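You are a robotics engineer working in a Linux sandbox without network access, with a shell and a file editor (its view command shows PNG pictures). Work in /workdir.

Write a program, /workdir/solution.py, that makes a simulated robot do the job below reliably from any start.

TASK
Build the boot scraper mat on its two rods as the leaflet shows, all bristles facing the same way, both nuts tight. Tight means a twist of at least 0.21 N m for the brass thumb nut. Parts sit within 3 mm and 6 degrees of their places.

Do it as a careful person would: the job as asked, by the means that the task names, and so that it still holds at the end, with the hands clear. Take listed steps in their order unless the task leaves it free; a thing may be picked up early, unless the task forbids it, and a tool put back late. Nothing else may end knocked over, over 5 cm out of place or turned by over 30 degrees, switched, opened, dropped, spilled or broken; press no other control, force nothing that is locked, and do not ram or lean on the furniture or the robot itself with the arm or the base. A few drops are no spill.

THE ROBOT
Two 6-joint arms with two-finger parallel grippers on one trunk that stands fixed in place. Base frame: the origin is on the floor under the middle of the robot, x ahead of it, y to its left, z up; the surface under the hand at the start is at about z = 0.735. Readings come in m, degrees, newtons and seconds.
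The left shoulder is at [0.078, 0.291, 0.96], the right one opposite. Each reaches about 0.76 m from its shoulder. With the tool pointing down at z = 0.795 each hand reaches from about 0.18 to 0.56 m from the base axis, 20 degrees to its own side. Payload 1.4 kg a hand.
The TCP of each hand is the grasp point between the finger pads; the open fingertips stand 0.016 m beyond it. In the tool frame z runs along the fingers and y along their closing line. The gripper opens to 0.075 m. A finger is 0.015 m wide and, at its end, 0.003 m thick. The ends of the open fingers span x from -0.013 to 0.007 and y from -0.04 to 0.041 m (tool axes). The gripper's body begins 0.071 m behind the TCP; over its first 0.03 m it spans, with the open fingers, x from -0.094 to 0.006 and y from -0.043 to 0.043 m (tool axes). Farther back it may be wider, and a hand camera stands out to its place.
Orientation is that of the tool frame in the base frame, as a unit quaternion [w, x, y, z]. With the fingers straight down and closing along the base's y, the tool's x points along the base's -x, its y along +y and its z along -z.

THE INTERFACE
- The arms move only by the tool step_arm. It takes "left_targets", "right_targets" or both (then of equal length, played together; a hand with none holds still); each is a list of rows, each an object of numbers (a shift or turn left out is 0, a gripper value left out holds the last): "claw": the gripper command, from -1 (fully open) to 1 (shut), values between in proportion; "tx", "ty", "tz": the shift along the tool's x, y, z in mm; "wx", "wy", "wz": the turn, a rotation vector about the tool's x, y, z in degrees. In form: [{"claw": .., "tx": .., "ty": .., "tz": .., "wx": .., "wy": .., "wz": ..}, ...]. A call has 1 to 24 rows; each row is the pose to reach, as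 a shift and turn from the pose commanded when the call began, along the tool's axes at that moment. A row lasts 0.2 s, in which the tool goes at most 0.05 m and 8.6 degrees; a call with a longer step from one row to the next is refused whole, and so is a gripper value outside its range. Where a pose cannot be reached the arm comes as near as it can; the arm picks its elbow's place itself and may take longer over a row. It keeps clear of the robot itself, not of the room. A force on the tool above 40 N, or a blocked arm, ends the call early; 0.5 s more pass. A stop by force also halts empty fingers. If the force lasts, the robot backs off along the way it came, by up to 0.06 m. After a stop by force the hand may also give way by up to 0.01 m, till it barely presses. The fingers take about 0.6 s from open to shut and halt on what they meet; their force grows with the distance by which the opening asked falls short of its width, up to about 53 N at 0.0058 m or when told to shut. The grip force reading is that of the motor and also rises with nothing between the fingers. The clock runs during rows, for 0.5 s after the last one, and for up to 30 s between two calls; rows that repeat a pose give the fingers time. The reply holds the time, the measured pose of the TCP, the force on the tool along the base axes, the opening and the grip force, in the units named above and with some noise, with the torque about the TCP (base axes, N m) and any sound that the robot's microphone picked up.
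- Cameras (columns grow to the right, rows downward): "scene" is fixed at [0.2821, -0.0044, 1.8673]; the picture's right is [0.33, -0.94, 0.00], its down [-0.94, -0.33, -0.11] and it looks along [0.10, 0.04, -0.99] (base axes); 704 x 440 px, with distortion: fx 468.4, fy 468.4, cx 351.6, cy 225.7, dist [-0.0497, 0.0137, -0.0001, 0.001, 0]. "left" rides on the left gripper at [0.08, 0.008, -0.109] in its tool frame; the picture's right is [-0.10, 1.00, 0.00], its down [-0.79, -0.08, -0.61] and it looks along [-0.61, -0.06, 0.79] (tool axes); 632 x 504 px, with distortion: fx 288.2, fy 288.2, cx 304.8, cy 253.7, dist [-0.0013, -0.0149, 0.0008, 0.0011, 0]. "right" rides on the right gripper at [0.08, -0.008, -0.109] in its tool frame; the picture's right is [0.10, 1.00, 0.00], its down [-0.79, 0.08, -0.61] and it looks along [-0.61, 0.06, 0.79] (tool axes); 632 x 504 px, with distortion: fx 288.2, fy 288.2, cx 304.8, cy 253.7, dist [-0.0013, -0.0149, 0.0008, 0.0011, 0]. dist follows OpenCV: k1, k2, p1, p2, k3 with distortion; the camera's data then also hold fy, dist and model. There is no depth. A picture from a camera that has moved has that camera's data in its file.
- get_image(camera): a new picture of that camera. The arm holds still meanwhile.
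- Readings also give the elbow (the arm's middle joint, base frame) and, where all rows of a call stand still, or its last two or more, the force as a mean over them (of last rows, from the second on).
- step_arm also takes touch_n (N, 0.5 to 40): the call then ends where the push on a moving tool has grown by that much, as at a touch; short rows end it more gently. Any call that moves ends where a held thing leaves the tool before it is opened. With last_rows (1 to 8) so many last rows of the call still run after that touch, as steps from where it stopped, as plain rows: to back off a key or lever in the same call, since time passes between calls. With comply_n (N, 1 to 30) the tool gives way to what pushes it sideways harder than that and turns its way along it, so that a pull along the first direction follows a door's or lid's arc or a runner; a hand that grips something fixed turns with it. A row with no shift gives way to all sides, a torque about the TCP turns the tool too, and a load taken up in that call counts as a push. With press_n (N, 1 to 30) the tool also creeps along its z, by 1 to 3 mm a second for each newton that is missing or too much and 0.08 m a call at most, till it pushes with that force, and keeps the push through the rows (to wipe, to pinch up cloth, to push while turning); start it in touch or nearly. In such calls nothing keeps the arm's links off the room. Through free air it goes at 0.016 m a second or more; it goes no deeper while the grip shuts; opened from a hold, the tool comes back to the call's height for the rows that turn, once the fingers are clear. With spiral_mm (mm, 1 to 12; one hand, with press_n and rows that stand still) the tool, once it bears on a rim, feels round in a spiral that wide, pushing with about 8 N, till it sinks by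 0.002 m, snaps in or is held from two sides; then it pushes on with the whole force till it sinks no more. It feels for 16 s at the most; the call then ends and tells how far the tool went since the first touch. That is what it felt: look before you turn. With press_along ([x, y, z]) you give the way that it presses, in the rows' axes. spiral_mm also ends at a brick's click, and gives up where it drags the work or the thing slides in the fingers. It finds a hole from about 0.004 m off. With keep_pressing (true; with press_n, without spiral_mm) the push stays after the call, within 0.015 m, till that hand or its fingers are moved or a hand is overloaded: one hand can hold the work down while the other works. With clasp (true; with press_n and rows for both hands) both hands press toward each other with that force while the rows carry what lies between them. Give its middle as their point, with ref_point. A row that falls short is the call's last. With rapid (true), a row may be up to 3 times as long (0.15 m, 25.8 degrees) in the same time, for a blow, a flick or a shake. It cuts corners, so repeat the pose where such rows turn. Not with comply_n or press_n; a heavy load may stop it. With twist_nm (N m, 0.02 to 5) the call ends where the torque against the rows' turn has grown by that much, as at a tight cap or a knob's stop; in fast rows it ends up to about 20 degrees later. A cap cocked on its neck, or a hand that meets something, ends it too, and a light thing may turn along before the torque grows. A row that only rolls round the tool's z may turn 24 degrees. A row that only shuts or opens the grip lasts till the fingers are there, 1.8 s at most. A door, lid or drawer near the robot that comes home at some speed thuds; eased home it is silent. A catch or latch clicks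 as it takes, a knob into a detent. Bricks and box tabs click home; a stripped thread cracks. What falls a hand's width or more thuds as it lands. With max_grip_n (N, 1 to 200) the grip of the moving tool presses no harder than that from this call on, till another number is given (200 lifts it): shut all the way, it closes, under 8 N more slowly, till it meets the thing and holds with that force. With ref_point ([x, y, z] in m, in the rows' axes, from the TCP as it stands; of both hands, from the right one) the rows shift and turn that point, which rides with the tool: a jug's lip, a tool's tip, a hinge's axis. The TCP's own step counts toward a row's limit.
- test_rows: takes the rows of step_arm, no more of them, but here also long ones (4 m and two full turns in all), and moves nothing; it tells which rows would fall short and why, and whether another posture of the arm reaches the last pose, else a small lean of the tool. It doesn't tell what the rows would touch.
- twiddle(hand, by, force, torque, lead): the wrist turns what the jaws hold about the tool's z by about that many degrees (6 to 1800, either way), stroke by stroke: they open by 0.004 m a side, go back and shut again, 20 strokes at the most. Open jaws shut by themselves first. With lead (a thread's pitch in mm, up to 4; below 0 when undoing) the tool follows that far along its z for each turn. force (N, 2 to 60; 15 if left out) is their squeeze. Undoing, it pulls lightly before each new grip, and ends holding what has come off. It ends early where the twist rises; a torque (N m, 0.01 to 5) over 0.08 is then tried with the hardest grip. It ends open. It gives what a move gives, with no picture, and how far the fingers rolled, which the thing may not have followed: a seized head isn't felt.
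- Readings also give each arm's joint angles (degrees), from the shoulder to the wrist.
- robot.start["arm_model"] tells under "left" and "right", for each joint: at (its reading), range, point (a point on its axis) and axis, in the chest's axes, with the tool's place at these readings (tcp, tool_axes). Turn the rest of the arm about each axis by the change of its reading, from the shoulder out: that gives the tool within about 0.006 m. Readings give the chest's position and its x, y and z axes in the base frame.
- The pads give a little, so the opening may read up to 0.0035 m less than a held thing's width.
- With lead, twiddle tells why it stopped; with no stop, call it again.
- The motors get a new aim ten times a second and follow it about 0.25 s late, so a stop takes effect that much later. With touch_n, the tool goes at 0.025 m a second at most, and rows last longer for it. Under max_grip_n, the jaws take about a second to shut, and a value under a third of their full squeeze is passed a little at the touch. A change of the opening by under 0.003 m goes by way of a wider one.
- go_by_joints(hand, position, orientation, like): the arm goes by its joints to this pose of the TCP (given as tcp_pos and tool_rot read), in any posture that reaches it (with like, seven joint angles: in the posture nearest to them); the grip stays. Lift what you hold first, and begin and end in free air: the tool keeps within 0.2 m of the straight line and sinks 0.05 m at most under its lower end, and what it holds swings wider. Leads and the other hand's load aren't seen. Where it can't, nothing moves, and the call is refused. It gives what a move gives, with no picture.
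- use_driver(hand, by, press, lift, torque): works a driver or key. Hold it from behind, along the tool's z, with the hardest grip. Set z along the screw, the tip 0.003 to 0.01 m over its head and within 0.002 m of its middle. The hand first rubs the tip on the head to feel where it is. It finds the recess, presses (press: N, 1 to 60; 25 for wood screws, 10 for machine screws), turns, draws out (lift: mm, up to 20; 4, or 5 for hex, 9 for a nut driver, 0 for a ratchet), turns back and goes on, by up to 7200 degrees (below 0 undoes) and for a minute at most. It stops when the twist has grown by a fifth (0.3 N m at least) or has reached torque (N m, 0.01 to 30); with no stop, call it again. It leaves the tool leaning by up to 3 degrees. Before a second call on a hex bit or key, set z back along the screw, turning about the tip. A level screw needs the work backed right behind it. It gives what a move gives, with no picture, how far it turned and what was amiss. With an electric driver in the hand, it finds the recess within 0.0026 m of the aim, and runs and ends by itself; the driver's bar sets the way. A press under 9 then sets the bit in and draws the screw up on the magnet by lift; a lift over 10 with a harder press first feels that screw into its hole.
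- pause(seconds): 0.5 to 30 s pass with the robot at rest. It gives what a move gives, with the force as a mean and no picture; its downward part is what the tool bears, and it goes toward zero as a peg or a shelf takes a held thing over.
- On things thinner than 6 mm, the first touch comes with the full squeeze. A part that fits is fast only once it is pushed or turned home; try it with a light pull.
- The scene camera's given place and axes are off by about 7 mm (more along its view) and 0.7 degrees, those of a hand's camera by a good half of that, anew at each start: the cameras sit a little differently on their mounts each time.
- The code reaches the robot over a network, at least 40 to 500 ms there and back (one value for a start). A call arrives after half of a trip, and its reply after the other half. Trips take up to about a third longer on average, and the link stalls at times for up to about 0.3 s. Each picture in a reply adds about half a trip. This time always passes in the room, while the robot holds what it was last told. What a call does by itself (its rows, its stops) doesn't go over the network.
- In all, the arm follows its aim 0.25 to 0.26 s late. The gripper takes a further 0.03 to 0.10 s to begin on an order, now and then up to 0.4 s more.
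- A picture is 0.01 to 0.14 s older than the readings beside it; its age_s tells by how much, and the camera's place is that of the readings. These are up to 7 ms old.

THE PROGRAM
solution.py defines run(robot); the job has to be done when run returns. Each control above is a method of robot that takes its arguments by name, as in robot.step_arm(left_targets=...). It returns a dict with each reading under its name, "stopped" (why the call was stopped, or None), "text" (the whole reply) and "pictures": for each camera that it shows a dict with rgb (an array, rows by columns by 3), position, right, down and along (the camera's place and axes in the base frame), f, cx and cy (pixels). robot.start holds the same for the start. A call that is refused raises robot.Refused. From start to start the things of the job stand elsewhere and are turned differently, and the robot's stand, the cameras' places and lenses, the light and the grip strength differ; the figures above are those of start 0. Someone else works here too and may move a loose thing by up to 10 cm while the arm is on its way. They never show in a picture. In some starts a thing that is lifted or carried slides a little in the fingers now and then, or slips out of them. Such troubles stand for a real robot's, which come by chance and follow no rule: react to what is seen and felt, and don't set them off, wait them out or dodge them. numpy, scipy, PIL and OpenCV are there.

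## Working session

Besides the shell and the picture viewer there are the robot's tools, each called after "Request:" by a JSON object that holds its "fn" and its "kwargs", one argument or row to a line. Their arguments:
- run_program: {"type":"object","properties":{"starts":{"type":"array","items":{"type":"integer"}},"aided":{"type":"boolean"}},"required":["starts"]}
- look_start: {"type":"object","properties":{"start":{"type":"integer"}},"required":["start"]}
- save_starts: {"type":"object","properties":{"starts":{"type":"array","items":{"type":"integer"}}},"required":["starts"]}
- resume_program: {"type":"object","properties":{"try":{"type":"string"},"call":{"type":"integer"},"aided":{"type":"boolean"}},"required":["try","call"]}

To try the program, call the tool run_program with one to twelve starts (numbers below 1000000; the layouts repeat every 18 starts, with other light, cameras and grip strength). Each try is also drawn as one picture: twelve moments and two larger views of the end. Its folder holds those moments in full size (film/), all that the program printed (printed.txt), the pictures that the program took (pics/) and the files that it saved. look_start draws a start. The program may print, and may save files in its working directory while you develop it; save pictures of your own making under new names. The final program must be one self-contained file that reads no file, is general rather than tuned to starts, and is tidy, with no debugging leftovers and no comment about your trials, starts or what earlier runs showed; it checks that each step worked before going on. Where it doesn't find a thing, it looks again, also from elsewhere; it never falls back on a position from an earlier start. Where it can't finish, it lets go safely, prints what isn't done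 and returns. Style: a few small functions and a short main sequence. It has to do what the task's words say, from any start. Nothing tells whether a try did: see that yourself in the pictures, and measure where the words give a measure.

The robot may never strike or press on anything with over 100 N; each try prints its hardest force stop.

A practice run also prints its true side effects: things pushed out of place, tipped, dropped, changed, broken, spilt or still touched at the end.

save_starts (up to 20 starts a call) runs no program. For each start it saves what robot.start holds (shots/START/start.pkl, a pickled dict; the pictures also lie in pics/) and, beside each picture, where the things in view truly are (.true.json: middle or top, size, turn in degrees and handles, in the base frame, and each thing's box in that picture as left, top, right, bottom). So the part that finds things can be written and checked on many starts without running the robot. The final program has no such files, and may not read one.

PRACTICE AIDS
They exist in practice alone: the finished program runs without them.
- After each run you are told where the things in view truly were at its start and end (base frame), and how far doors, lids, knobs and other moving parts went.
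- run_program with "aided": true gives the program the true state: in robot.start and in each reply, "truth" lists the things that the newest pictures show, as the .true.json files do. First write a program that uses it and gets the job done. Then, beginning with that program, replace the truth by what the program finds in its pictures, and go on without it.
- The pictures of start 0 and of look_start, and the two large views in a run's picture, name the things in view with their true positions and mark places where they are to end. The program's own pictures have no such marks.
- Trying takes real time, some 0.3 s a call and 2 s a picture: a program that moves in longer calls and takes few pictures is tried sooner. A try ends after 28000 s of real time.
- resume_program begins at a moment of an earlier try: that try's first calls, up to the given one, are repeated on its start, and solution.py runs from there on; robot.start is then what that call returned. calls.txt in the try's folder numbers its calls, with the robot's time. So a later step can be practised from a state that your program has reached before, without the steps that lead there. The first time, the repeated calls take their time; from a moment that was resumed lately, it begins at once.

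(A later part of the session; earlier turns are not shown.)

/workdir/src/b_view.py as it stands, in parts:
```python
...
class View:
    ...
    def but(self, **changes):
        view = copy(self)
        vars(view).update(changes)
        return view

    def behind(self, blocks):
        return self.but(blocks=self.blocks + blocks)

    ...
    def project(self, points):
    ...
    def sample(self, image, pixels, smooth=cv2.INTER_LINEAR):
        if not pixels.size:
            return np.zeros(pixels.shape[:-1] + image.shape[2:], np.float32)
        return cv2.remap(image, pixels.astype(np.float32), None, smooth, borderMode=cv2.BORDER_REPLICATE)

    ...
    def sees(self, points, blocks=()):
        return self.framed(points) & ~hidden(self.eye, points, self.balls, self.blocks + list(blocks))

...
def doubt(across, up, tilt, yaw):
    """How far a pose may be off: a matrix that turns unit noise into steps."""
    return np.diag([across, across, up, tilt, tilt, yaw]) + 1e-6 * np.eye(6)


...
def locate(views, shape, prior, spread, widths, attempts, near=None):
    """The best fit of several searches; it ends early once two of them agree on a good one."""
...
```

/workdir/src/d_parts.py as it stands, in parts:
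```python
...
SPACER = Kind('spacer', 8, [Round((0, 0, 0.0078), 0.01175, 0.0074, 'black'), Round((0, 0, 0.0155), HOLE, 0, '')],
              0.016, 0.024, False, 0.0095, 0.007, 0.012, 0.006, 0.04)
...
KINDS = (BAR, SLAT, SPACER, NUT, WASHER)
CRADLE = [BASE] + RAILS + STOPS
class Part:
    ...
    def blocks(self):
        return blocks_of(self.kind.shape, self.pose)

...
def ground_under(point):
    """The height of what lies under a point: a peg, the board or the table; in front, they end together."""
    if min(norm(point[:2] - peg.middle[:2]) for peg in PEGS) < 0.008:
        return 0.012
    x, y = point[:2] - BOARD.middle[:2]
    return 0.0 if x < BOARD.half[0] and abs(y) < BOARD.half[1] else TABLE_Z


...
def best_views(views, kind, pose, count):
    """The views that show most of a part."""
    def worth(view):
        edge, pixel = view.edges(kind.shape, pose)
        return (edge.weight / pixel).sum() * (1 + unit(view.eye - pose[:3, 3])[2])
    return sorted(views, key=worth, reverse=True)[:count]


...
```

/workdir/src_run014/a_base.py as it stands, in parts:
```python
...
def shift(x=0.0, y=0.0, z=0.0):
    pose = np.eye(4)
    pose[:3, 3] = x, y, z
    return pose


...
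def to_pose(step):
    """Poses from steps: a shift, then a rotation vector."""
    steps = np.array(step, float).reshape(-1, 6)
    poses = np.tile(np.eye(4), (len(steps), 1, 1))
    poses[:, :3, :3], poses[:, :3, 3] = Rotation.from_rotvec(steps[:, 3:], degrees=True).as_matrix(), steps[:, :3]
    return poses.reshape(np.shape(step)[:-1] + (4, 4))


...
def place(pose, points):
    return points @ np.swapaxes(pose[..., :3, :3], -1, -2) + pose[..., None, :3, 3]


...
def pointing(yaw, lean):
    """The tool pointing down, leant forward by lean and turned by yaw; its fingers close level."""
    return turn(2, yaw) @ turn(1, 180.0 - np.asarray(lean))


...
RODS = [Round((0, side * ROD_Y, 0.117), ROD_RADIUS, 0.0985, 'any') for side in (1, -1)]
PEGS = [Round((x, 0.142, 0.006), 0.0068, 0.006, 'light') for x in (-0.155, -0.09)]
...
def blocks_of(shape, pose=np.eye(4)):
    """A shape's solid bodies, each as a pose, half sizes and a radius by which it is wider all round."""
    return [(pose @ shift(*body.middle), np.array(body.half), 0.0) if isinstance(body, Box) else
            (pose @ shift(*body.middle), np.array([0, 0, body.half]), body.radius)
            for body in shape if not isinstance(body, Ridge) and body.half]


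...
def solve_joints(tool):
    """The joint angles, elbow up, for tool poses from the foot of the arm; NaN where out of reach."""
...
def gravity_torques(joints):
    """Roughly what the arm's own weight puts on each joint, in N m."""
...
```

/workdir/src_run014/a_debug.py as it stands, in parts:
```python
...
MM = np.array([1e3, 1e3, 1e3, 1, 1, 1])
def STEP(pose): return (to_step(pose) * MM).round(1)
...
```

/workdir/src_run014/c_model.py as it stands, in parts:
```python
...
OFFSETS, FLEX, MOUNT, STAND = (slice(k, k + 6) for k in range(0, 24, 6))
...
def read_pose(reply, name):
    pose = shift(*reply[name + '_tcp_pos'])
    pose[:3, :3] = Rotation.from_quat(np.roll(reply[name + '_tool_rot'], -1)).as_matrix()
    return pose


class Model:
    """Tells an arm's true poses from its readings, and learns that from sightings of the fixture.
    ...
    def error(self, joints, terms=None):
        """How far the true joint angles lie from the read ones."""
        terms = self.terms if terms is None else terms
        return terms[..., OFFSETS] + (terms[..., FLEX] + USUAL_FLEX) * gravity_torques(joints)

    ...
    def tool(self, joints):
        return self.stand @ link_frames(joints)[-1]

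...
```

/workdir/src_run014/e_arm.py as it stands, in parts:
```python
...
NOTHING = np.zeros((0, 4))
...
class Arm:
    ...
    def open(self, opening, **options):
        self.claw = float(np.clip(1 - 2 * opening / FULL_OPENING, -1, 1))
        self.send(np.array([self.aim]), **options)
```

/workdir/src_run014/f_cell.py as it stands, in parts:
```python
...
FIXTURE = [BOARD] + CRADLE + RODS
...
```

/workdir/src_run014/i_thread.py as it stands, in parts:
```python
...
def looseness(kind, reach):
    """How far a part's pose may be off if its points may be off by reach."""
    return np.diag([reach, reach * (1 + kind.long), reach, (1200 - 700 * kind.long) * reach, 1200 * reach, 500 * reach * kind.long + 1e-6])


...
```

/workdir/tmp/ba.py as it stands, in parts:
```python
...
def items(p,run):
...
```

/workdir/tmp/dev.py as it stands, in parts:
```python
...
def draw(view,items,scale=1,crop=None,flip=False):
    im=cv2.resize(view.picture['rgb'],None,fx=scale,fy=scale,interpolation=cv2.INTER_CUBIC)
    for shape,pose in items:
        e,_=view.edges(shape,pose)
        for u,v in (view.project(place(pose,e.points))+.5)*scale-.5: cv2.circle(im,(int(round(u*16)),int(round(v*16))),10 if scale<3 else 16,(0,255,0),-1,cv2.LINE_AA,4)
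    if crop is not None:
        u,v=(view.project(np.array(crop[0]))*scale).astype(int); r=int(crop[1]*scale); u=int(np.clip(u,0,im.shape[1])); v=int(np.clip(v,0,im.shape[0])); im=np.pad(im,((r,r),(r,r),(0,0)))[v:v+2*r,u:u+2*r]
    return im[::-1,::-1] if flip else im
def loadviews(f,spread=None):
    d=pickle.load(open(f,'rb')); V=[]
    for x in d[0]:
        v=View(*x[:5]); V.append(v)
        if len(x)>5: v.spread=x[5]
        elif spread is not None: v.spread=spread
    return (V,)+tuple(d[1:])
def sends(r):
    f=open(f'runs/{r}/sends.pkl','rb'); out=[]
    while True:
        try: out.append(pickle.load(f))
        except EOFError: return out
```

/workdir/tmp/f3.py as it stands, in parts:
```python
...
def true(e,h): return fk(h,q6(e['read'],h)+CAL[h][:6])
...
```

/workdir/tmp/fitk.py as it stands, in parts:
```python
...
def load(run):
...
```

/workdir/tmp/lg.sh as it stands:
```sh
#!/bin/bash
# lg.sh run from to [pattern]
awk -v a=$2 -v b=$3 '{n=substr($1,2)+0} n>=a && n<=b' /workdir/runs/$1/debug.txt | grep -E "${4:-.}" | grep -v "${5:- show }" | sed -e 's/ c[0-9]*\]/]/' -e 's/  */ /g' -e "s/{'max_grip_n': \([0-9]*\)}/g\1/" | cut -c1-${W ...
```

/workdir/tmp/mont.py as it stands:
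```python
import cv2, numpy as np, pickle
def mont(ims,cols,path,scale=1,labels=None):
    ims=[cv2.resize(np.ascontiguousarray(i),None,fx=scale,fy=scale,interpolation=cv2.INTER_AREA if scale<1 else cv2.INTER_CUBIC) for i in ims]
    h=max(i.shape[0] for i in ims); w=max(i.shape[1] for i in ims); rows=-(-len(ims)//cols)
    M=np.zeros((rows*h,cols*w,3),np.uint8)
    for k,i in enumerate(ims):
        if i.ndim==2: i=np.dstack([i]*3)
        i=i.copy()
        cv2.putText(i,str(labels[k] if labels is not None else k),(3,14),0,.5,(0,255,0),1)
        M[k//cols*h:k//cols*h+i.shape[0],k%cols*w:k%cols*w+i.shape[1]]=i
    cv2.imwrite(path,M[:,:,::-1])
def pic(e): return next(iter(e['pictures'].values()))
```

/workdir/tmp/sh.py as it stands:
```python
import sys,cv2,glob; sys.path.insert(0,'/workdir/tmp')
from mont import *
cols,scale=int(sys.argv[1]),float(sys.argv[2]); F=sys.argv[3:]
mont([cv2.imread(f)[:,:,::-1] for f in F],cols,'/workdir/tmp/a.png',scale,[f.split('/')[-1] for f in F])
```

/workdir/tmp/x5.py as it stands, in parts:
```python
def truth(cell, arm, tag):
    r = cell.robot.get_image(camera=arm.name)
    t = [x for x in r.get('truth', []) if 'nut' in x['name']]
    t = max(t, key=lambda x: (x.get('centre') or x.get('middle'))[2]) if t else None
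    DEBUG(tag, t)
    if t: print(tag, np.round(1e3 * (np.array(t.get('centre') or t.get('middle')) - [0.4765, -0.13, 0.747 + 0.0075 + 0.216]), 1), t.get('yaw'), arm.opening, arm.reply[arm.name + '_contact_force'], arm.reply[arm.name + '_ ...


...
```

View /workdir/tmp/a.png

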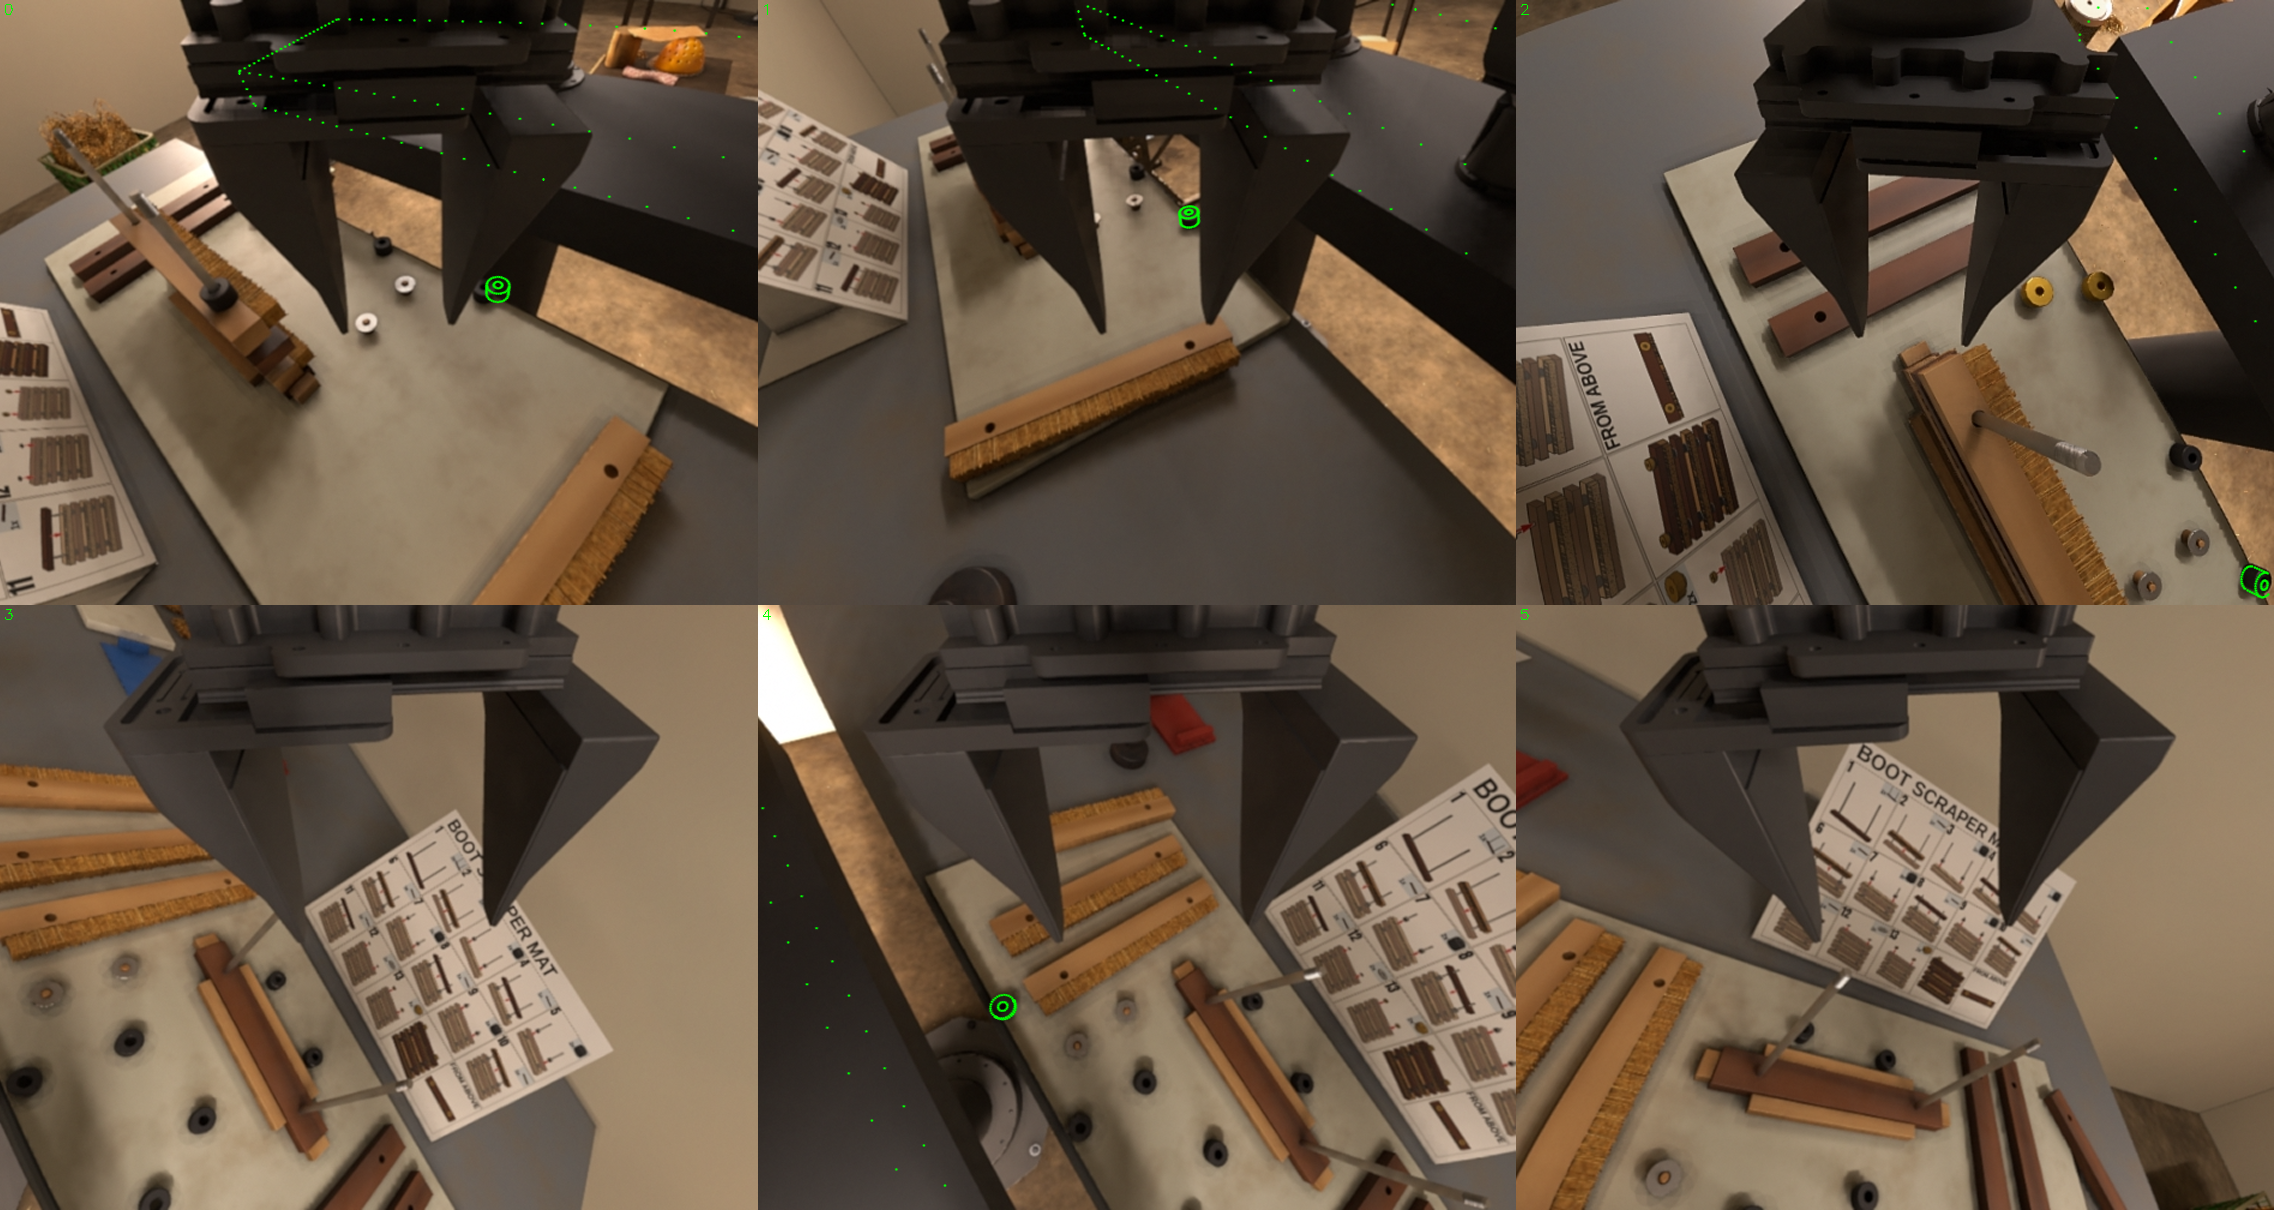

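```bash
cd /workdir && cat > tmp/t28.py <<'E'
from dev import *
ims=[]
for f in sys.argv[1:]:
    (V,)=loadviews(f)
    xs=np.arange(0.13,0.26,0.001); zs=np.arange(0.80,0.93,0.001); ys=np.linspace(-.4,.4,81)
    acc=np.zeros((len(zs),len(xs))); cnt=acc.copy()
    for v in V:
        base=v.blocks[0][0]@shift(-0.045,0,-0.868)
        g=np.log(v.rgb.mean(2)+3); G=np.hypot(cv2.Sobel(g,-1,1,0),cv2.Sobel(g,-1,0,1)).clip(0,.6).astype(np.float32)
        for y in ys:
            P=place(base,np.stack(np.meshgrid(xs,y,zs,indexing='ij'),-1).reshape(-1,3))
            if not v.but(blocks=[]).sees(P[[0,129,-1,-129,len(P)//2+60]]).all(): continue
            acc+=v.sample(G,v.project(P).reshape(len(xs),len(zs),2)).T; cnt+=1
    a=acc/(cnt+1e-9); pk=np.argwhere(a==cv2.dilate(a,np.ones((15,15)))); pk=sorted(map(tuple,pk),key=lambda p:-a[p])[:4]
    print(f,cnt.max(),STEP(base)[:3],[(round(xs[j],3),round(zs[i],3),round(a[i,j],2)) for i,j in pk])
    ims.append(cv2.resize(np.repeat((a/a.max()*255).astype(np.uint8)[::-1,:,None],3,2),None,fx=3,fy=3))
mont(ims,4,'tmp/a.png',1.0)
E
OMP_NUM_THREADS=1 python3 tmp/t28.py runs/014_start48/w{32,658,689}_stock.pkl runs/014_start49/w32_stock.pkl runs/014_start46/w34_stock.pkl runs/014_start51/w33_stock.pkl runs/014_start52/w32_stock.pkl runs/014_start42/w32_stock.pkl
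```

```text
runs/014_start48/w32_stock.pkl 10.0 [-415.1  137.2 -748.8] [(0.216, 0.801, 0.59), (0.227, 0.817, 0.59), (0.228, 0.849, 0.59), (0.226, 0.8, 0.59)]
runs/014_start48/w658_stock.pkl 65.0 [-409.8  137.4 -751.3] [(0.185, 0.857, 0.6), (0.19, 0.802, 0.49), (0.254, 0.8, 0.44), (0.255, 0.929, 0.37)]
runs/014_start48/w689_stock.pkl 22.0 [-409.4  137.4 -750.6] [(0.244, 0.824, 0.48), (0.167, 0.83, 0.48), (0.158, 0.817, 0.48), (0.239, 0.809, 0.47)]
runs/014_start49/w32_stock.pkl 32.0 [-426.8   86.1 -748. ] [(0.165, 0.859, 0.56), (0.165, 0.8, 0.53), (0.175, 0.816, 0.5), (0.214, 0.878, 0.48)]
runs/014_start46/w34_stock.pkl 75.0 [-419.4   34.7 -749.5] [(0.209, 0.8, 0.54), (0.171, 0.86, 0.48), (0.202, 0.823, 0.47), (0.175, 0.875, 0.46)]
runs/014_start51/w33_stock.pkl 16.0 [-521.9  183.3 -750. ] [(0.172, 0.856, 0.6), (0.176, 0.865, 0.6), (0.219, 0.923, 0.59), (0.175, 0.8, 0.56)]
runs/014_start52/w32_stock.pkl 33.0 [-475.4   37.4 -749.8] [(0.259, 0.818, 0.48), (0.165, 0.8, 0.47), (0.188, 0.889, 0.46), (0.196, 0.919, 0.46)]
runs/014_start42/w32_stock.pkl 20.0 [-524.1   83.1 -749. ] [(0.155, 0.806, 0.58), (0.174, 0.886, 0.57), (0.176, 0.895, 0.57), (0.135, 0.8, 0.56)]
```

View /workdir/tmp/a.png

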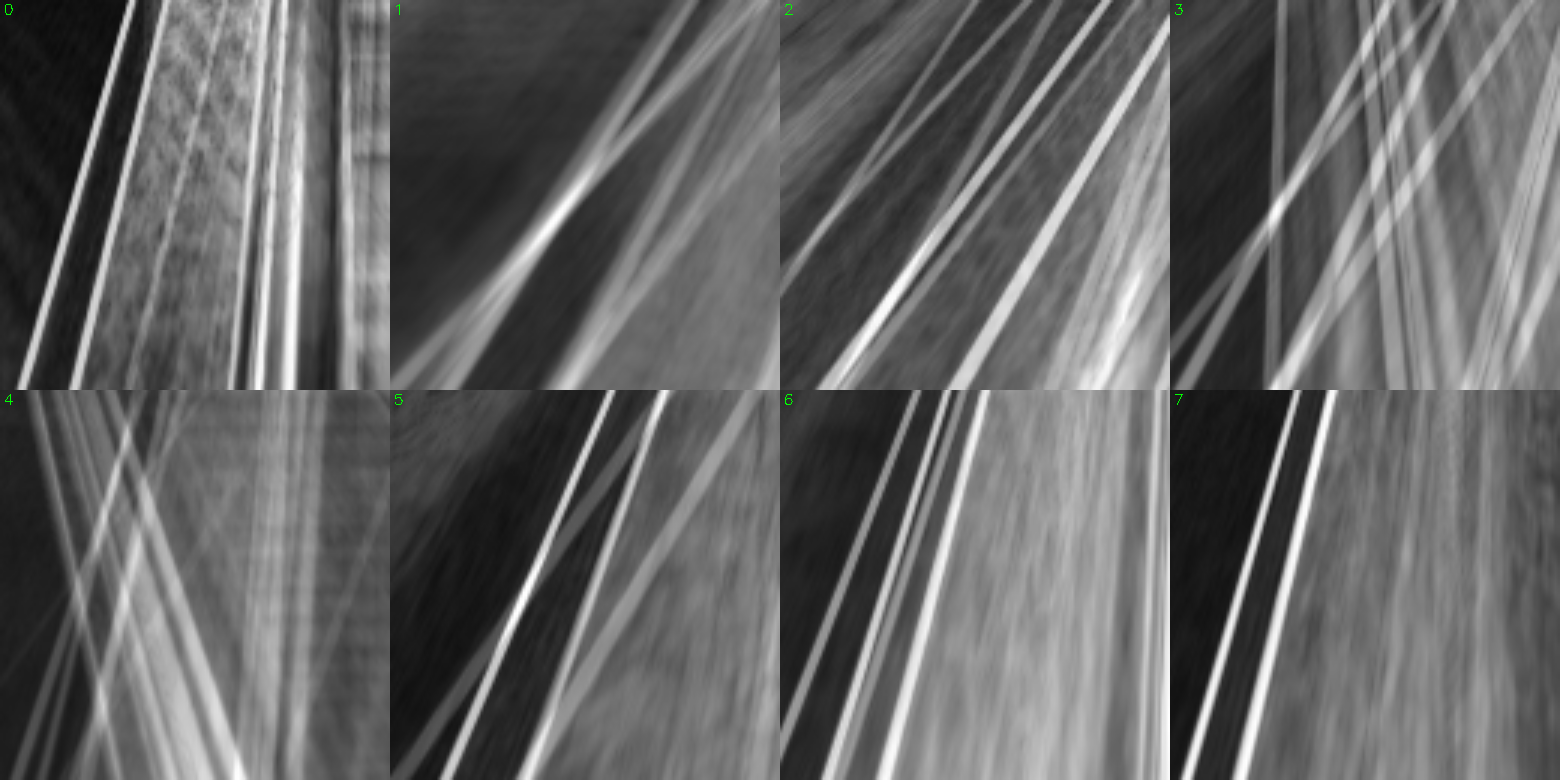

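```bash
cd /workdir && cat > tmp/t29.py <<'E'
from dev import *
import re
TR=pickle.load(open('tmp/truth.pkl','rb'))
for r in sorted(glob.glob('runs/01[24]_*')):
    fs=sorted(glob.glob(r+'/state*.pkl'),key=lambda f:int(re.findall(r'state(\d+)',f)[0]))
    if not fs: continue
    s=int(r.split('start')[1]); x0,y0,_=TR[s%18]; o=[]
    for f in (fs[0],fs[len(fs)//2]):
        st=pickle.load(open(f,'rb'))
        for m in st['models']:
            F=m['fixture']@to_pose(m['terms'][STAND]); o.append('(%3.0f %3.0f %2.0f)'%tuple((F[:3,3]-[x0,y0,.747])*1e3))
    print(s,*o, *[m['terms'][OFFSETS].round(1) for m in st['models']])
E
OMP_NUM_THREADS=1 python3 tmp/t29.py; python3 - <<'E'
import json
for s in (0,18,36,12,30,48):
    try:
        d=json.load(open(f'/workdir/shots/{s}/pics/000_scene.true.json')); d=d if isinstance(d,list) else d.get('things',d)
        print(s,[ (t['name'],t.get('centre',t.get('top'))) for t in d if 'base' in t['name']])
    except Exception as e: print(s,e)
E
```

```text
18 ( -0   4  1) ( -7   0  1) (  0   4 -0) ( -7   0  2) [-0.5 -1.5  1.4 -1.3  2.4 -2.2] [-0.4 -0.7  0.   1.3  1.6 -3.7]
22 (  4   2  1) (  6   4  2) (  3   2  0) (  9   4 -1) [ 0.2 -0.7  0.2 -1.3 -0.4  2.2] [-0.4 -0.3  0.4 -2.8  2.7 -2.4]
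27 ( -7   2  2) (-18  -3  2) ( -6   0  0) (-18  -3  4) [ 0.1 -0.5  0.5  1.2 -0.3  1.3] [ 0.5 -1.   0.9  4.2 -2.7  2.8]
35 (  3   2 -0) (  4   3  1) (  3   2 -0) (  5   3 -2) [-0.1 -0.7  0.9 -1.2  1.  -1.1] [-0.2  0.   1.1 -2.2  1.   0.8]
37 (-17  -0  1) ( -6   2  0) (-16  -2  0) ( -8   1  2) [ 0.3 -0.6  0.   2.9 -1.3  0.8] [-0.2 -0.5 -0.2  2.2  0.5 -0.2]
38 (  4   5 -0) (  0  -8  3) (  4   3 -1) (  2  -6  0) [ 0.1 -0.6  0.3 -1.5  0.4  2.9] [-0.1 -0.2 -0.1  0.  -0.8 -4.5]
39 ( -2  -5  1) ( -3  -0  1) ( -3  -6  0) ( -1   0 -1) [-0.  -0.6  0.6 -0.2 -1.4 -3.9] [-0.5 -0.2  0.5 -0.3  1.7 -1. ]
41 ( -4  10  3) (  0  -2  1) ( -4   7  1) ( -0  -2 -1) [-0.6  0.2 -0.4  2.1  3.8  2.1] [ 0.  -1.   0.9 -0.9 -0.8 -0.7]
42 (-11   2  3) ( -2   4  2) (-11   2  3) ( -2   4  2) [ 0.3 -0.9  0.1  2.5 -1.1  2.5] [-0.3 -0.9  0.3  0.   2.1  2. ]
48 ( 22  -1  4) (-11  -1  2) ( 21  -1  2) (-12  -1  3) [ 0.1 -1.2  0.1 -5.8 -1.  -0.3] [-0.2 -0.7  0.6  2.3  0.6 -2.1]
49 (  0  -1  1) (  1  -0  1) ( -0  -2  0) (  1  -0 -3) [ 0.3 -0.7  0.1 -0.7 -1.4  0.3] [-0.2 -0.5  0.5 -1.2  0.7 -2.1]
51 ( 10  10  1) ( -4   3  3) (  9   9 -2) ( -3   3  1) [ 0.  -0.3 -0.4 -2.   2.5  4.4] [-0.1 -0.2 -0.5  0.6  0.6  1.9]
52 (-16   3  1) ( -0  -2  2) (-16   2  1) ( -1  -1 -0) [ 0.1 -0.5  0.5  3.4  0.7  0.6] [-0.1 -0.9  0.8 -0.6  0.  -0.9]
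0 []
18 [Errno 2] No such file or directory: '/workdir/shots/18/pics/000_scene.true.json'
36 [Errno 2] No such file or directory: '/workdir/shots/36/pics/000_scene.true.json'
12 []
30 [Errno 2] No such file or directory: '/workdir/shots/30/pics/000_scene.true.json'
48 [Errno 2] No such file or directory: '/workdir/shots/48/pics/000_scene.true.json'
```

```bash
cd /workdir && cat > tmp/t29.py <<'E'
from dev import *
import re
TR=pickle.load(open('tmp/truth.pkl','rb')); S=pickle.load(open('shots/0/start.pkl','rb'))
A=[]
for r in sorted(glob.glob('runs/01[24]_*')):
    fs=sorted(glob.glob(r+'/state*.pkl'),key=lambda f:int(re.findall(r'state(\d+)',f)[0]))
    if not fs: continue
    s=int(r.split('start')[1]); x0,y0,_=TR[s%18]; st=pickle.load(open(fs[0],'rb')); row=[]
    for name,m in zip(('left','right'),st['models']):
        M=Model(name,S); M.__dict__.update(m)
        for T in (read_pose(S,name), shift(0.4,0.15*M.side,0.8)@pointing(0,0)):
            read=solve_joints(inv(M.foot)@T)
            row.append((T[:3,3]-M.tool(read+M.error(read))[:3,3]-[x0,y0,.747])*1e3)
    A.append(row); print(s,*[x.round() for x in row])
A=np.array(A); print(A.mean(0).round(1)); print(A.std(0).round(1)); print(((A[:,0]+A[:,2])/2).std(0))
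E
OMP_NUM_THREADS=1 python3 tmp/t29.py
```

```text
18 [-3.  0.  1.] [-2.  2.  1.] [ 1.  4. -2.] [ 0.  2. -2.]
22 [ 2.  3. -0.] [1. 2. 1.] [ 3. -5. -1.] [-1. -4. -1.]
27 [ 1. -4.  1.] [ 1. -2. -1.] [-4. 11.  2.] [-1.  7.  0.]
35 [-0.  2. -0.] [-1.  2. -0.] [ 0. -5. -1.] [-2. -3.  0.]
37 [-0. -7. -2.] [ 0. -5. -2.] [ 1.  5. -0.] [ 2.  4. -0.]
38 [0. 3. 0.] [-0.  2.  0.] [-1. -0.  1.] [-2. -1.  1.]
39 [1. 2. 3.] [2. 2. 3.] [-0. -4. -1.] [-2. -3. -1.]
41 [-2. -4.  2.] [-0. -2.  2.] [-0. -0. -0.] [-1. -0. -0.]
42 [ 1. -3. -1.] [ 0. -3. -1.] [ 2. -1. -1.] [ 0. -1. -1.]
48 [ 4. 12.  5.] [ 2. 10.  5.] [-0.  5. -0.] [ 1.  4. -0.]
49 [ 1.  3. -1.] [0. 2. 0.] [ 0. -0. -1.] [-1. -0. -1.]
51 [-1.  4. -1.] [-2.  4.  0.] [-0.  1. -1.] [-2.  0. -1.]
52 [-2. -6. -1.] [-0. -6. -1.] [ 0. -1. -0.] [-1. -2. -0.]
[[ 0.2  0.4  0.4]
 [ 0.1  0.6  0.7]
 [ 0.   0.8 -0.5]
 [-0.6  0.2 -0.4]]
[[1.7 5.  1.9]
 [1.2 3.9 1.9]
 [1.6 4.4 0.9]
 [1.1 3.3 0.7]]
[1.1259 3.1479 1.0693]
```

```bash
cd /workdir && W=150 tmp/lg.sh 014_start48 603 631 " fix "; cat > tmp/t27.py <<'E'
from dev import *
(V,)=loadviews('runs/014_start48/w631_stock.pkl'); V=[v.behind(blocks_of(CRADLE+RODS)) for v in V]
g=shift(-.197,.218)
W=best_views(V,SPACER,g,4); print([k for k,v in enumerate(V) if v is W[0]], (norm(W[0].spread,axis=1)*MM).round(2))
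ims=[draw(W[0].but(blocks=[],balls=NOTHING),[(FIXTURE+PEGS,shift()),(SPACER.shape,g),(SPACER.shape,shift(-.191,.074))],2,flip=True)]
mont(ims,1,'tmp/a.png',1.0)
E
OMP_NUM_THREADS=1 python3 tmp/t27.py
```

```text
[607 1189s] fix left 0.67 0.6 [287.] [-0.5 -1.1 -0.1 -0. 0. -0.2] sd [0.2 0.2 0.4 0.1 0. 0. ]
[609 1192s] fix left 0.67 0.47 [321.] [-1. -5.1 1.1 -0.5 0. -0.2] sd [0.3 0.2 0.3 0.1 0.1 0.1]
[611 1195s] fix left 0.7 0.56 [336.] [ 2.8 -0.9 0.6 -0.1 -0.2 -0. ] sd [0.1 0.3 0.3 0.1 0. 0. ]
[613 1200s] fix left 0.73 0.63 [220.] [ 3. -4.2 2.8 -0.5 -0.3 -0.2] sd [0.2 0.2 0.3 0. 0.1 0.1]
[615 1203s] fix left 0.23 0.18 [440.] [ 0.8 1.2 -1.3 0.1 0.1 0.2] sd [0.2 0.5 0.3 0.1 0.1 0.1]
[617 1207s] fix left 0.51 0.34 [147.] [-4. 1.8 -4.8 0.3 0.5 -0.1] sd [0.3 0.4 0.4 0.1 0.1 0.1]
[621 1217s] fix right 0.75 0.71 [344.] [-1.2 -1.5 -2.4 -0.3 0.2 0. ] sd [0.2 0.2 0.3 0.1 0. 0. ]
[623 1221s] fix right 0.76 0.54 [153.] [-3.9 -0.8 -3.2 -0.2 0.5 0.1] sd [0.2 0.1 0.4 0.1 0.1 0.1]
[625 1224s] fix right 0.7 0.46 [236.] [-1.5 0.7 -0.4 -0.1 0.3 0.2] sd [0.2 0.2 0.4 0.1 0.1 0.1]
[627 1228s] fix right 0.79 0.7 [296.] [-0.8 0.8 -0.8 0. 0.1 0.2] sd [0.1 0.2 0.3 0.1 0. 0. ]
[629 1232s] fix right 0.93 0.6 [41.] [-2.5 -2.2 -2.2 -0.2 0.3 -0.1] sd [0.6 0.2 0.6 0.1 0.1 0.1]
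[631 1236s] fix right 0.92 0.76 [26.] [-0.4 -4.3 -4.1 -0.5 -0. -0.1] sd [1. 0.3 0.7 0.1 0.1 0.1]
[4] [1.62 1.22 1.48 0.16 0.19 0.18]
```

View /workdir/tmp/a.png

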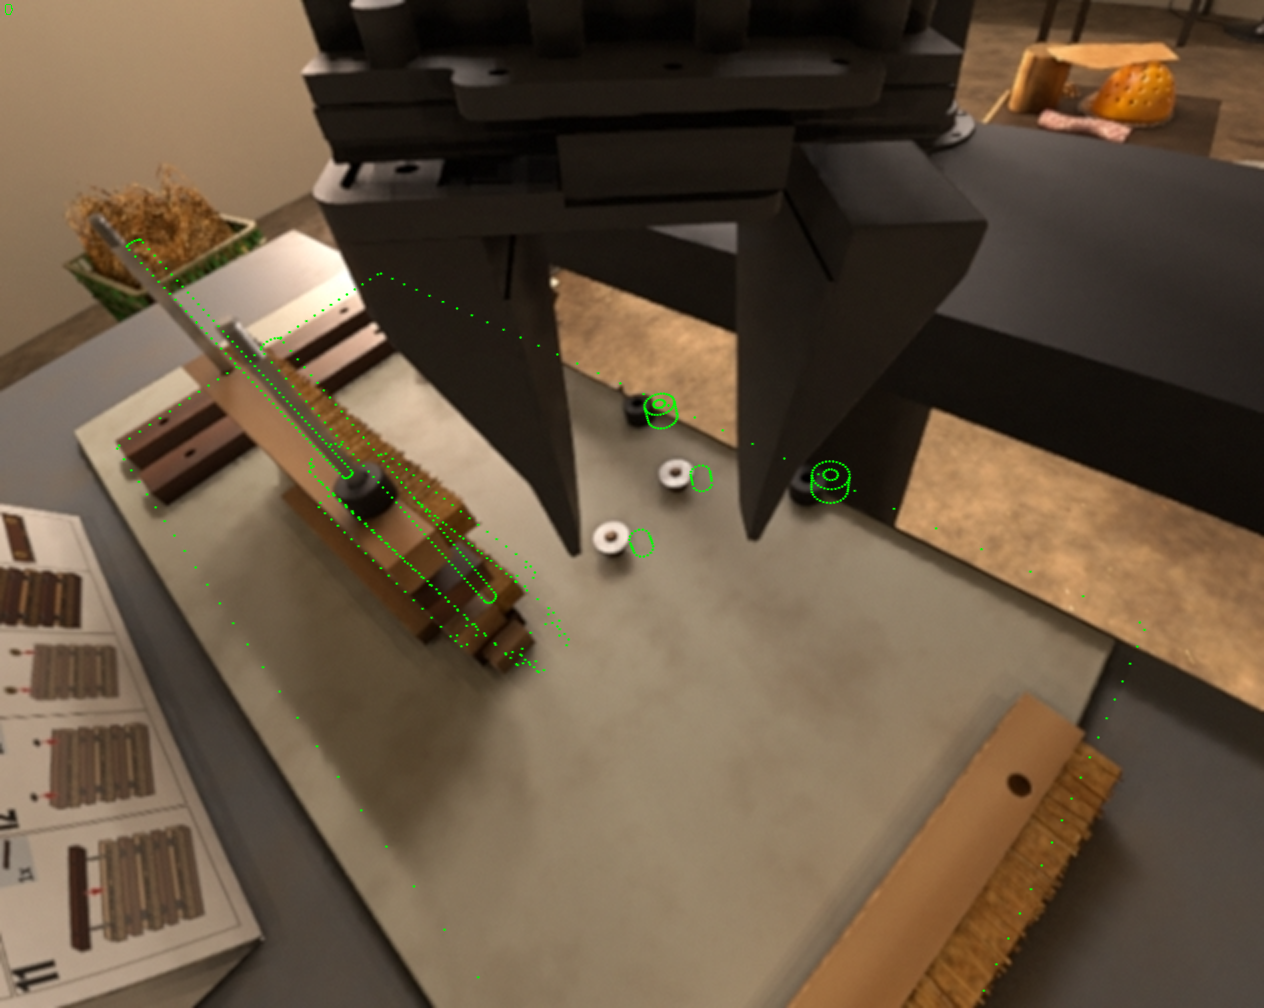

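```bash
cd /workdir && diff -rq src src_run014; python3 - <<'E'
import sys; sys.path.insert(0,'tmp')
from dev import *
for c,name,batch,read,joints,opt,rep,load in sends('014_start48'):
    if 605<=c<=616: print(c,name,read.round(),gravity_torques(read).round(2))
E
for s in 37 38 39 41 42 48 49 51 52; do grep " fix " runs/014_start$s/debug.txt | awk -v r=$s '{sh=$8; gsub(/[\[\]]/,"",sh); n++; if ($6<0.4 && sh+0>80) b++} END{print r, n, b+0}'; done
```

```text
Files src/b_view.py and src_run014/b_view.py differ
Files src/d_parts.py and src_run014/d_parts.py differ
605 right [-35. -24.  15.  72.   0.   2.] [ 0.    1.87  5.25  0.74 -0.   -0.  ]
606 left [-56.  32. -24.  51.  23.  47.] [ 0.   10.18  5.75  0.83 -0.17 -0.  ]
608 left [-69.  36. -20.  78.  29.   6.] [ 0.    9.84  4.96 -0.01 -0.24  0.  ]
610 left [-49.  44. -47.  79.  13.  32.] [ 0.   10.92  5.14  0.45 -0.11 -0.  ]
612 left [-57.  52. -68.  76.   0.  97.] [ 0.   11.68  5.04  0.79 -0.    0.  ]
614 left [-30.  18.  -2.  70.  -2. 104.] [ 0.    7.73  5.19  0.21  0.02 -0.  ]
616 left [ -3.   5.  18.  65.  -2. 110.] [0.   5.77 5.08 0.15 0.02 0.  ]
37 265 1
38 266 0
39 227 0
41 316 0
42 242 0
48 315 3
49 218 1
51 209 0
52 246 1
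```

```bash
cd /workdir && cat > tmp/t30.py <<'E'
# weakest support on lying dumps
from dev import *
import dev,re
R={}
for f in sorted(glob.glob('runs/01[234]_*/w*_lying.pkl'),key=lambda f:(f.split('/')[1],int(re.findall(r'w(\d+)_',f)[0]))):
    (v,),name,pose=loadviews(f); kind=next(k for k in KINDS if k.name==name)
    shape = kind.shape + [PEGS[0]._replace(middle=(0, 0, -0.006))] * (ground_under(pose[:3, 3]) > 0)
    spread = np.diag([0.002, 0.002, 0.0015, 0.7, 1, 0.7]) if kind.long else doubt(0.0018, 0.0015, 0.7, 0)
    fit = locate([v], shape, pose, spread, (5, 3, 2), 4)
    if fit.support < 0.65: fit = max(fit, locate([v], shape, pose, spread @ doubt(2, 1.5, 1, 1), (8, 5, 3, 2), 6), key=lambda fit: fit.merit)
    R.setdefault(name,[]).append((fit.support,fit.weakest,fit.contrast))
    if fit.weakest<0.55 or fit.support<0.6 or fit.contrast<0.25: print(f[5:-10],name,fit.shown.round(),'s%.2f w%.2f c%.2f'%(fit.support,fit.weakest,fit.contrast),STEP(inv(pose)@fit.pose)[:3])
for k,r in R.items(): print(k,len(r),np.percentile(r,[10,50],axis=0).round(2).tolist())
E
cat > tmp/t31.py <<'E'
# weakest support on held dumps of long parts
from dev import *
import dev,re
R={}
for f in sorted(glob.glob('runs/014_*/w*_held.pkl'),key=lambda f:(f.split('/')[1],int(re.findall(r'w(\d+)_',f)[0])))[::2]:
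    V,name,pose=loadviews(f); kind=next(k for k in KINDS if k.name==name)
    fit = locate(V, kind.shape, pose, looseness(kind,0.002), (3, 2), 2)
    bad='start42' in f
    R.setdefault(name+' BAD'*bad,[]).append((fit.support,fit.weakest,fit.contrast))
    if not bad and fit.weakest<0.45: print(f[5:-9],name,fit.shown.round(),'s%.2f w%.2f c%.2f'%(fit.support,fit.weakest,fit.contrast),STEP(inv(pose)@fit.pose)[:3])
for k,r in R.items(): print(k,len(r),np.percentile(r,[0,3,10,50,90,100],axis=0).round(2).T.tolist())
E
(OMP_NUM_THREADS=1 python3 tmp/t30.py > tmp/o1.txt & OMP_NUM_THREADS=1 python3 tmp/t31.py > tmp/o2.txt; wait); cat tmp/o1.txt tmp/o2.txt
```

```text
012_start18/w42 nut [47.] s0.89 w0.76 c0.17 [-0.9 -2.1  1.1]
012_start18/w124 spacer [66.] s0.04 w0.04 c-0.00 [ 0.   0.  -0.1]
012_start18/w1459 nut [66.] s0.10 w0.12 c0.00 [ 0.   0.3 -0.3]
012_start22/w274 bristle bar [42.] s0.55 w0.18 c0.73 [26.3  4.4  1.8]
012_start27/w1149 nut [62.] s0.00 w0.03 c0.00 [0. 0. 0.]
012_start35/w167 spacer [66.] s0.01 w0.04 c-0.01 [-0.   0.2  0.3]
013_start27/w1132 nut [67.] s0.00 w0.03 c0.00 [ 0.  0. -0.]
014_start37/w637 spacer [66.] s0.27 w0.20 c0.30 [-0.6  5.  -0. ]
014_start38/w105 spacer [46.] s0.34 w0.35 c0.56 [-0.6 -2.2  2.1]
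014_start38/w136 spacer [48.] s0.36 w0.33 c0.50 [-1.4 -2.9  2.6]
014_start38/w166 spacer [47.] s0.43 w0.40 c0.52 [-0.6 -3.9  2.5]
014_start38/w819 spacer [44.] s0.46 w0.40 c0.55 [-0.9 -0.3  2.2]
014_start38/w888 spacer [50.] s0.24 w0.23 c0.41 [-0.4 -3.4  2.2]
014_start38/w921 spacer [66.] s0.01 w0.03 c-0.01 [-1.6  1.4 -1.3]
014_start39/w845 spacer [66.] s0.16 w0.16 c0.09 [-4.1 -1.3 -1.6]
014_start41/w594 spacer [66.] s0.53 w0.50 c0.57 [-0.7 -1.2 -0.3]
014_start42/w100 bristle bar [61.] s0.43 w0.23 c0.37 [3.6 4.7 0.3]
014_start48/w223 slat [51.] s0.69 w0.45 c0.50 [-2.2 -4.4  1. ]
014_start48/w290 spacer [66.] s0.00 w0.03 c-0.01 [0. 0. 0.]
nut 36 [[0.7, 0.62, 0.26], [0.84, 0.78, 0.61]]
spacer 144 [[0.7, 0.6, 0.57], [0.86, 0.79, 0.85]]
bristle bar 37 [[0.81, 0.71, 0.63], [0.86, 0.81, 0.73]]
slat 33 [[0.91, 0.72, 0.85], [0.96, 0.86, 0.89]]
washer 21 [[0.76, 0.66, 0.51], [0.81, 0.77, 0.66]]
014_start37/w1009 washer [39.  7.] s0.72 w0.43 c0.73 [-0.9  0.7  0.7]
014_start41/w261 slat [19. 64.] s0.69 w0.34 c0.85 [-1.4 -0.2 -2.3]
014_start41/w349 slat [22. 67.] s0.73 w0.42 c0.84 [-1.2 -1.5 -2.8]
014_start49/w249 spacer [46. 28.] s0.51 w0.33 c0.55 [-0.1  0.6 -0.2]
014_start49/w741 nut [58. 54.] s0.64 w0.37 c0.32 [-1.1  1.   0.3]
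014_start52/w383 spacer [46. 36.] s0.62 w0.38 c0.65 [ 0.7 -0.6  1.1]
014_start52/w392 spacer [46. 28.] s0.69 w0.39 c0.65 [ 1.6 -0.8  1.3]
014_start52/w417 spacer [55. 32.] s0.64 w0.40 c0.61 [ 0.3  2.9 -0.7]
014_start52/w540 spacer [52. 33.] s0.51 w0.39 c0.68 [-0.2 -0.1  1. ]
014_start52/w1196 nut [57. 37.] s0.49 w0.42 c0.18 [0.1 0.  3.7]
014_start52/w1216 nut [66. 70.] s0.26 w0.26 c0.04 [-2.9 -3.1 -4.3]
bristle bar 72 [[0.63, 0.72, 0.76, 0.81, 0.86, 0.9], [0.48, 0.61, 0.66, 0.75, 0.82, 0.86], [0.13, 0.16, 0.33, 0.64, 0.75, 0.79]]
spacer 137 [[0.51, 0.62, 0.7, 0.79, 0.85, 0.91], [0.33, 0.41, 0.55, 0.72, 0.8, 0.88], [0.55, 0.61, 0.65, 0.8, 0.9, 0.96]]
slat 53 [[0.69, 0.72, 0.78, 0.88, 0.93, 0.98], [0.34, 0.47, 0.61, 0.79, 0.88, 0.95], [0.48, 0.56, 0.66, 0.84, 0.88, 0.9]]
washer 31 [[0.67, 0.67, 0.71, 0.81, 0.86, 0.92], [0.43, 0.48, 0.58, 0.69, 0.79, 0.86], [0.67, 0.68, 0.7, 0.77, 0.85, 0.88]]
nut 37 [[0.26, 0.5, 0.63, 0.73, 0.8, 0.84], [0.26, 0.38, 0.56, 0.65, 0.72, 0.75], [0.04, 0.18, 0.32, 0.52, 0.68, 0.69]]
bristle bar BAD 51 [[0.54, 0.54, 0.56, 0.62, 0.65, 0.67], [0.24, 0.24, 0.26, 0.3, 0.34, 0.41], [0.17, 0.22, 0.25, 0.31, 0.48, 0.51]]
```

```bash
cd /workdir && tmp/lg.sh 014_start37 637 637 lying; tmp/lg.sh 014_start41 594 594 lying; tmp/lg.sh 012_start22 274 274 "lying|FAIL"; python3 tmp/sh.py 3 0.7 runs/014_start37/v*_637_lying.jpg runs/014_start41/v*_594_lying.jpg runs/014_start41/v*_261_held.jpg
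```

```text
[637 1527s] lying spacer 0.37 0.8 [66.] [-1. 3.7 3.1 0.3 0. 0. ]
[594 1184s] lying spacer 0.32 0.52 [66.] [-1. -1.8 -0.6 -0.2 0.1 -0. ]
[274 542s] lying bristle bar -0.0 0.23 [60.8] [ 2. 0.7 0. -0.2 0.2 0.4]
[274 542s] FAILED a bristle bar is not where it was
```

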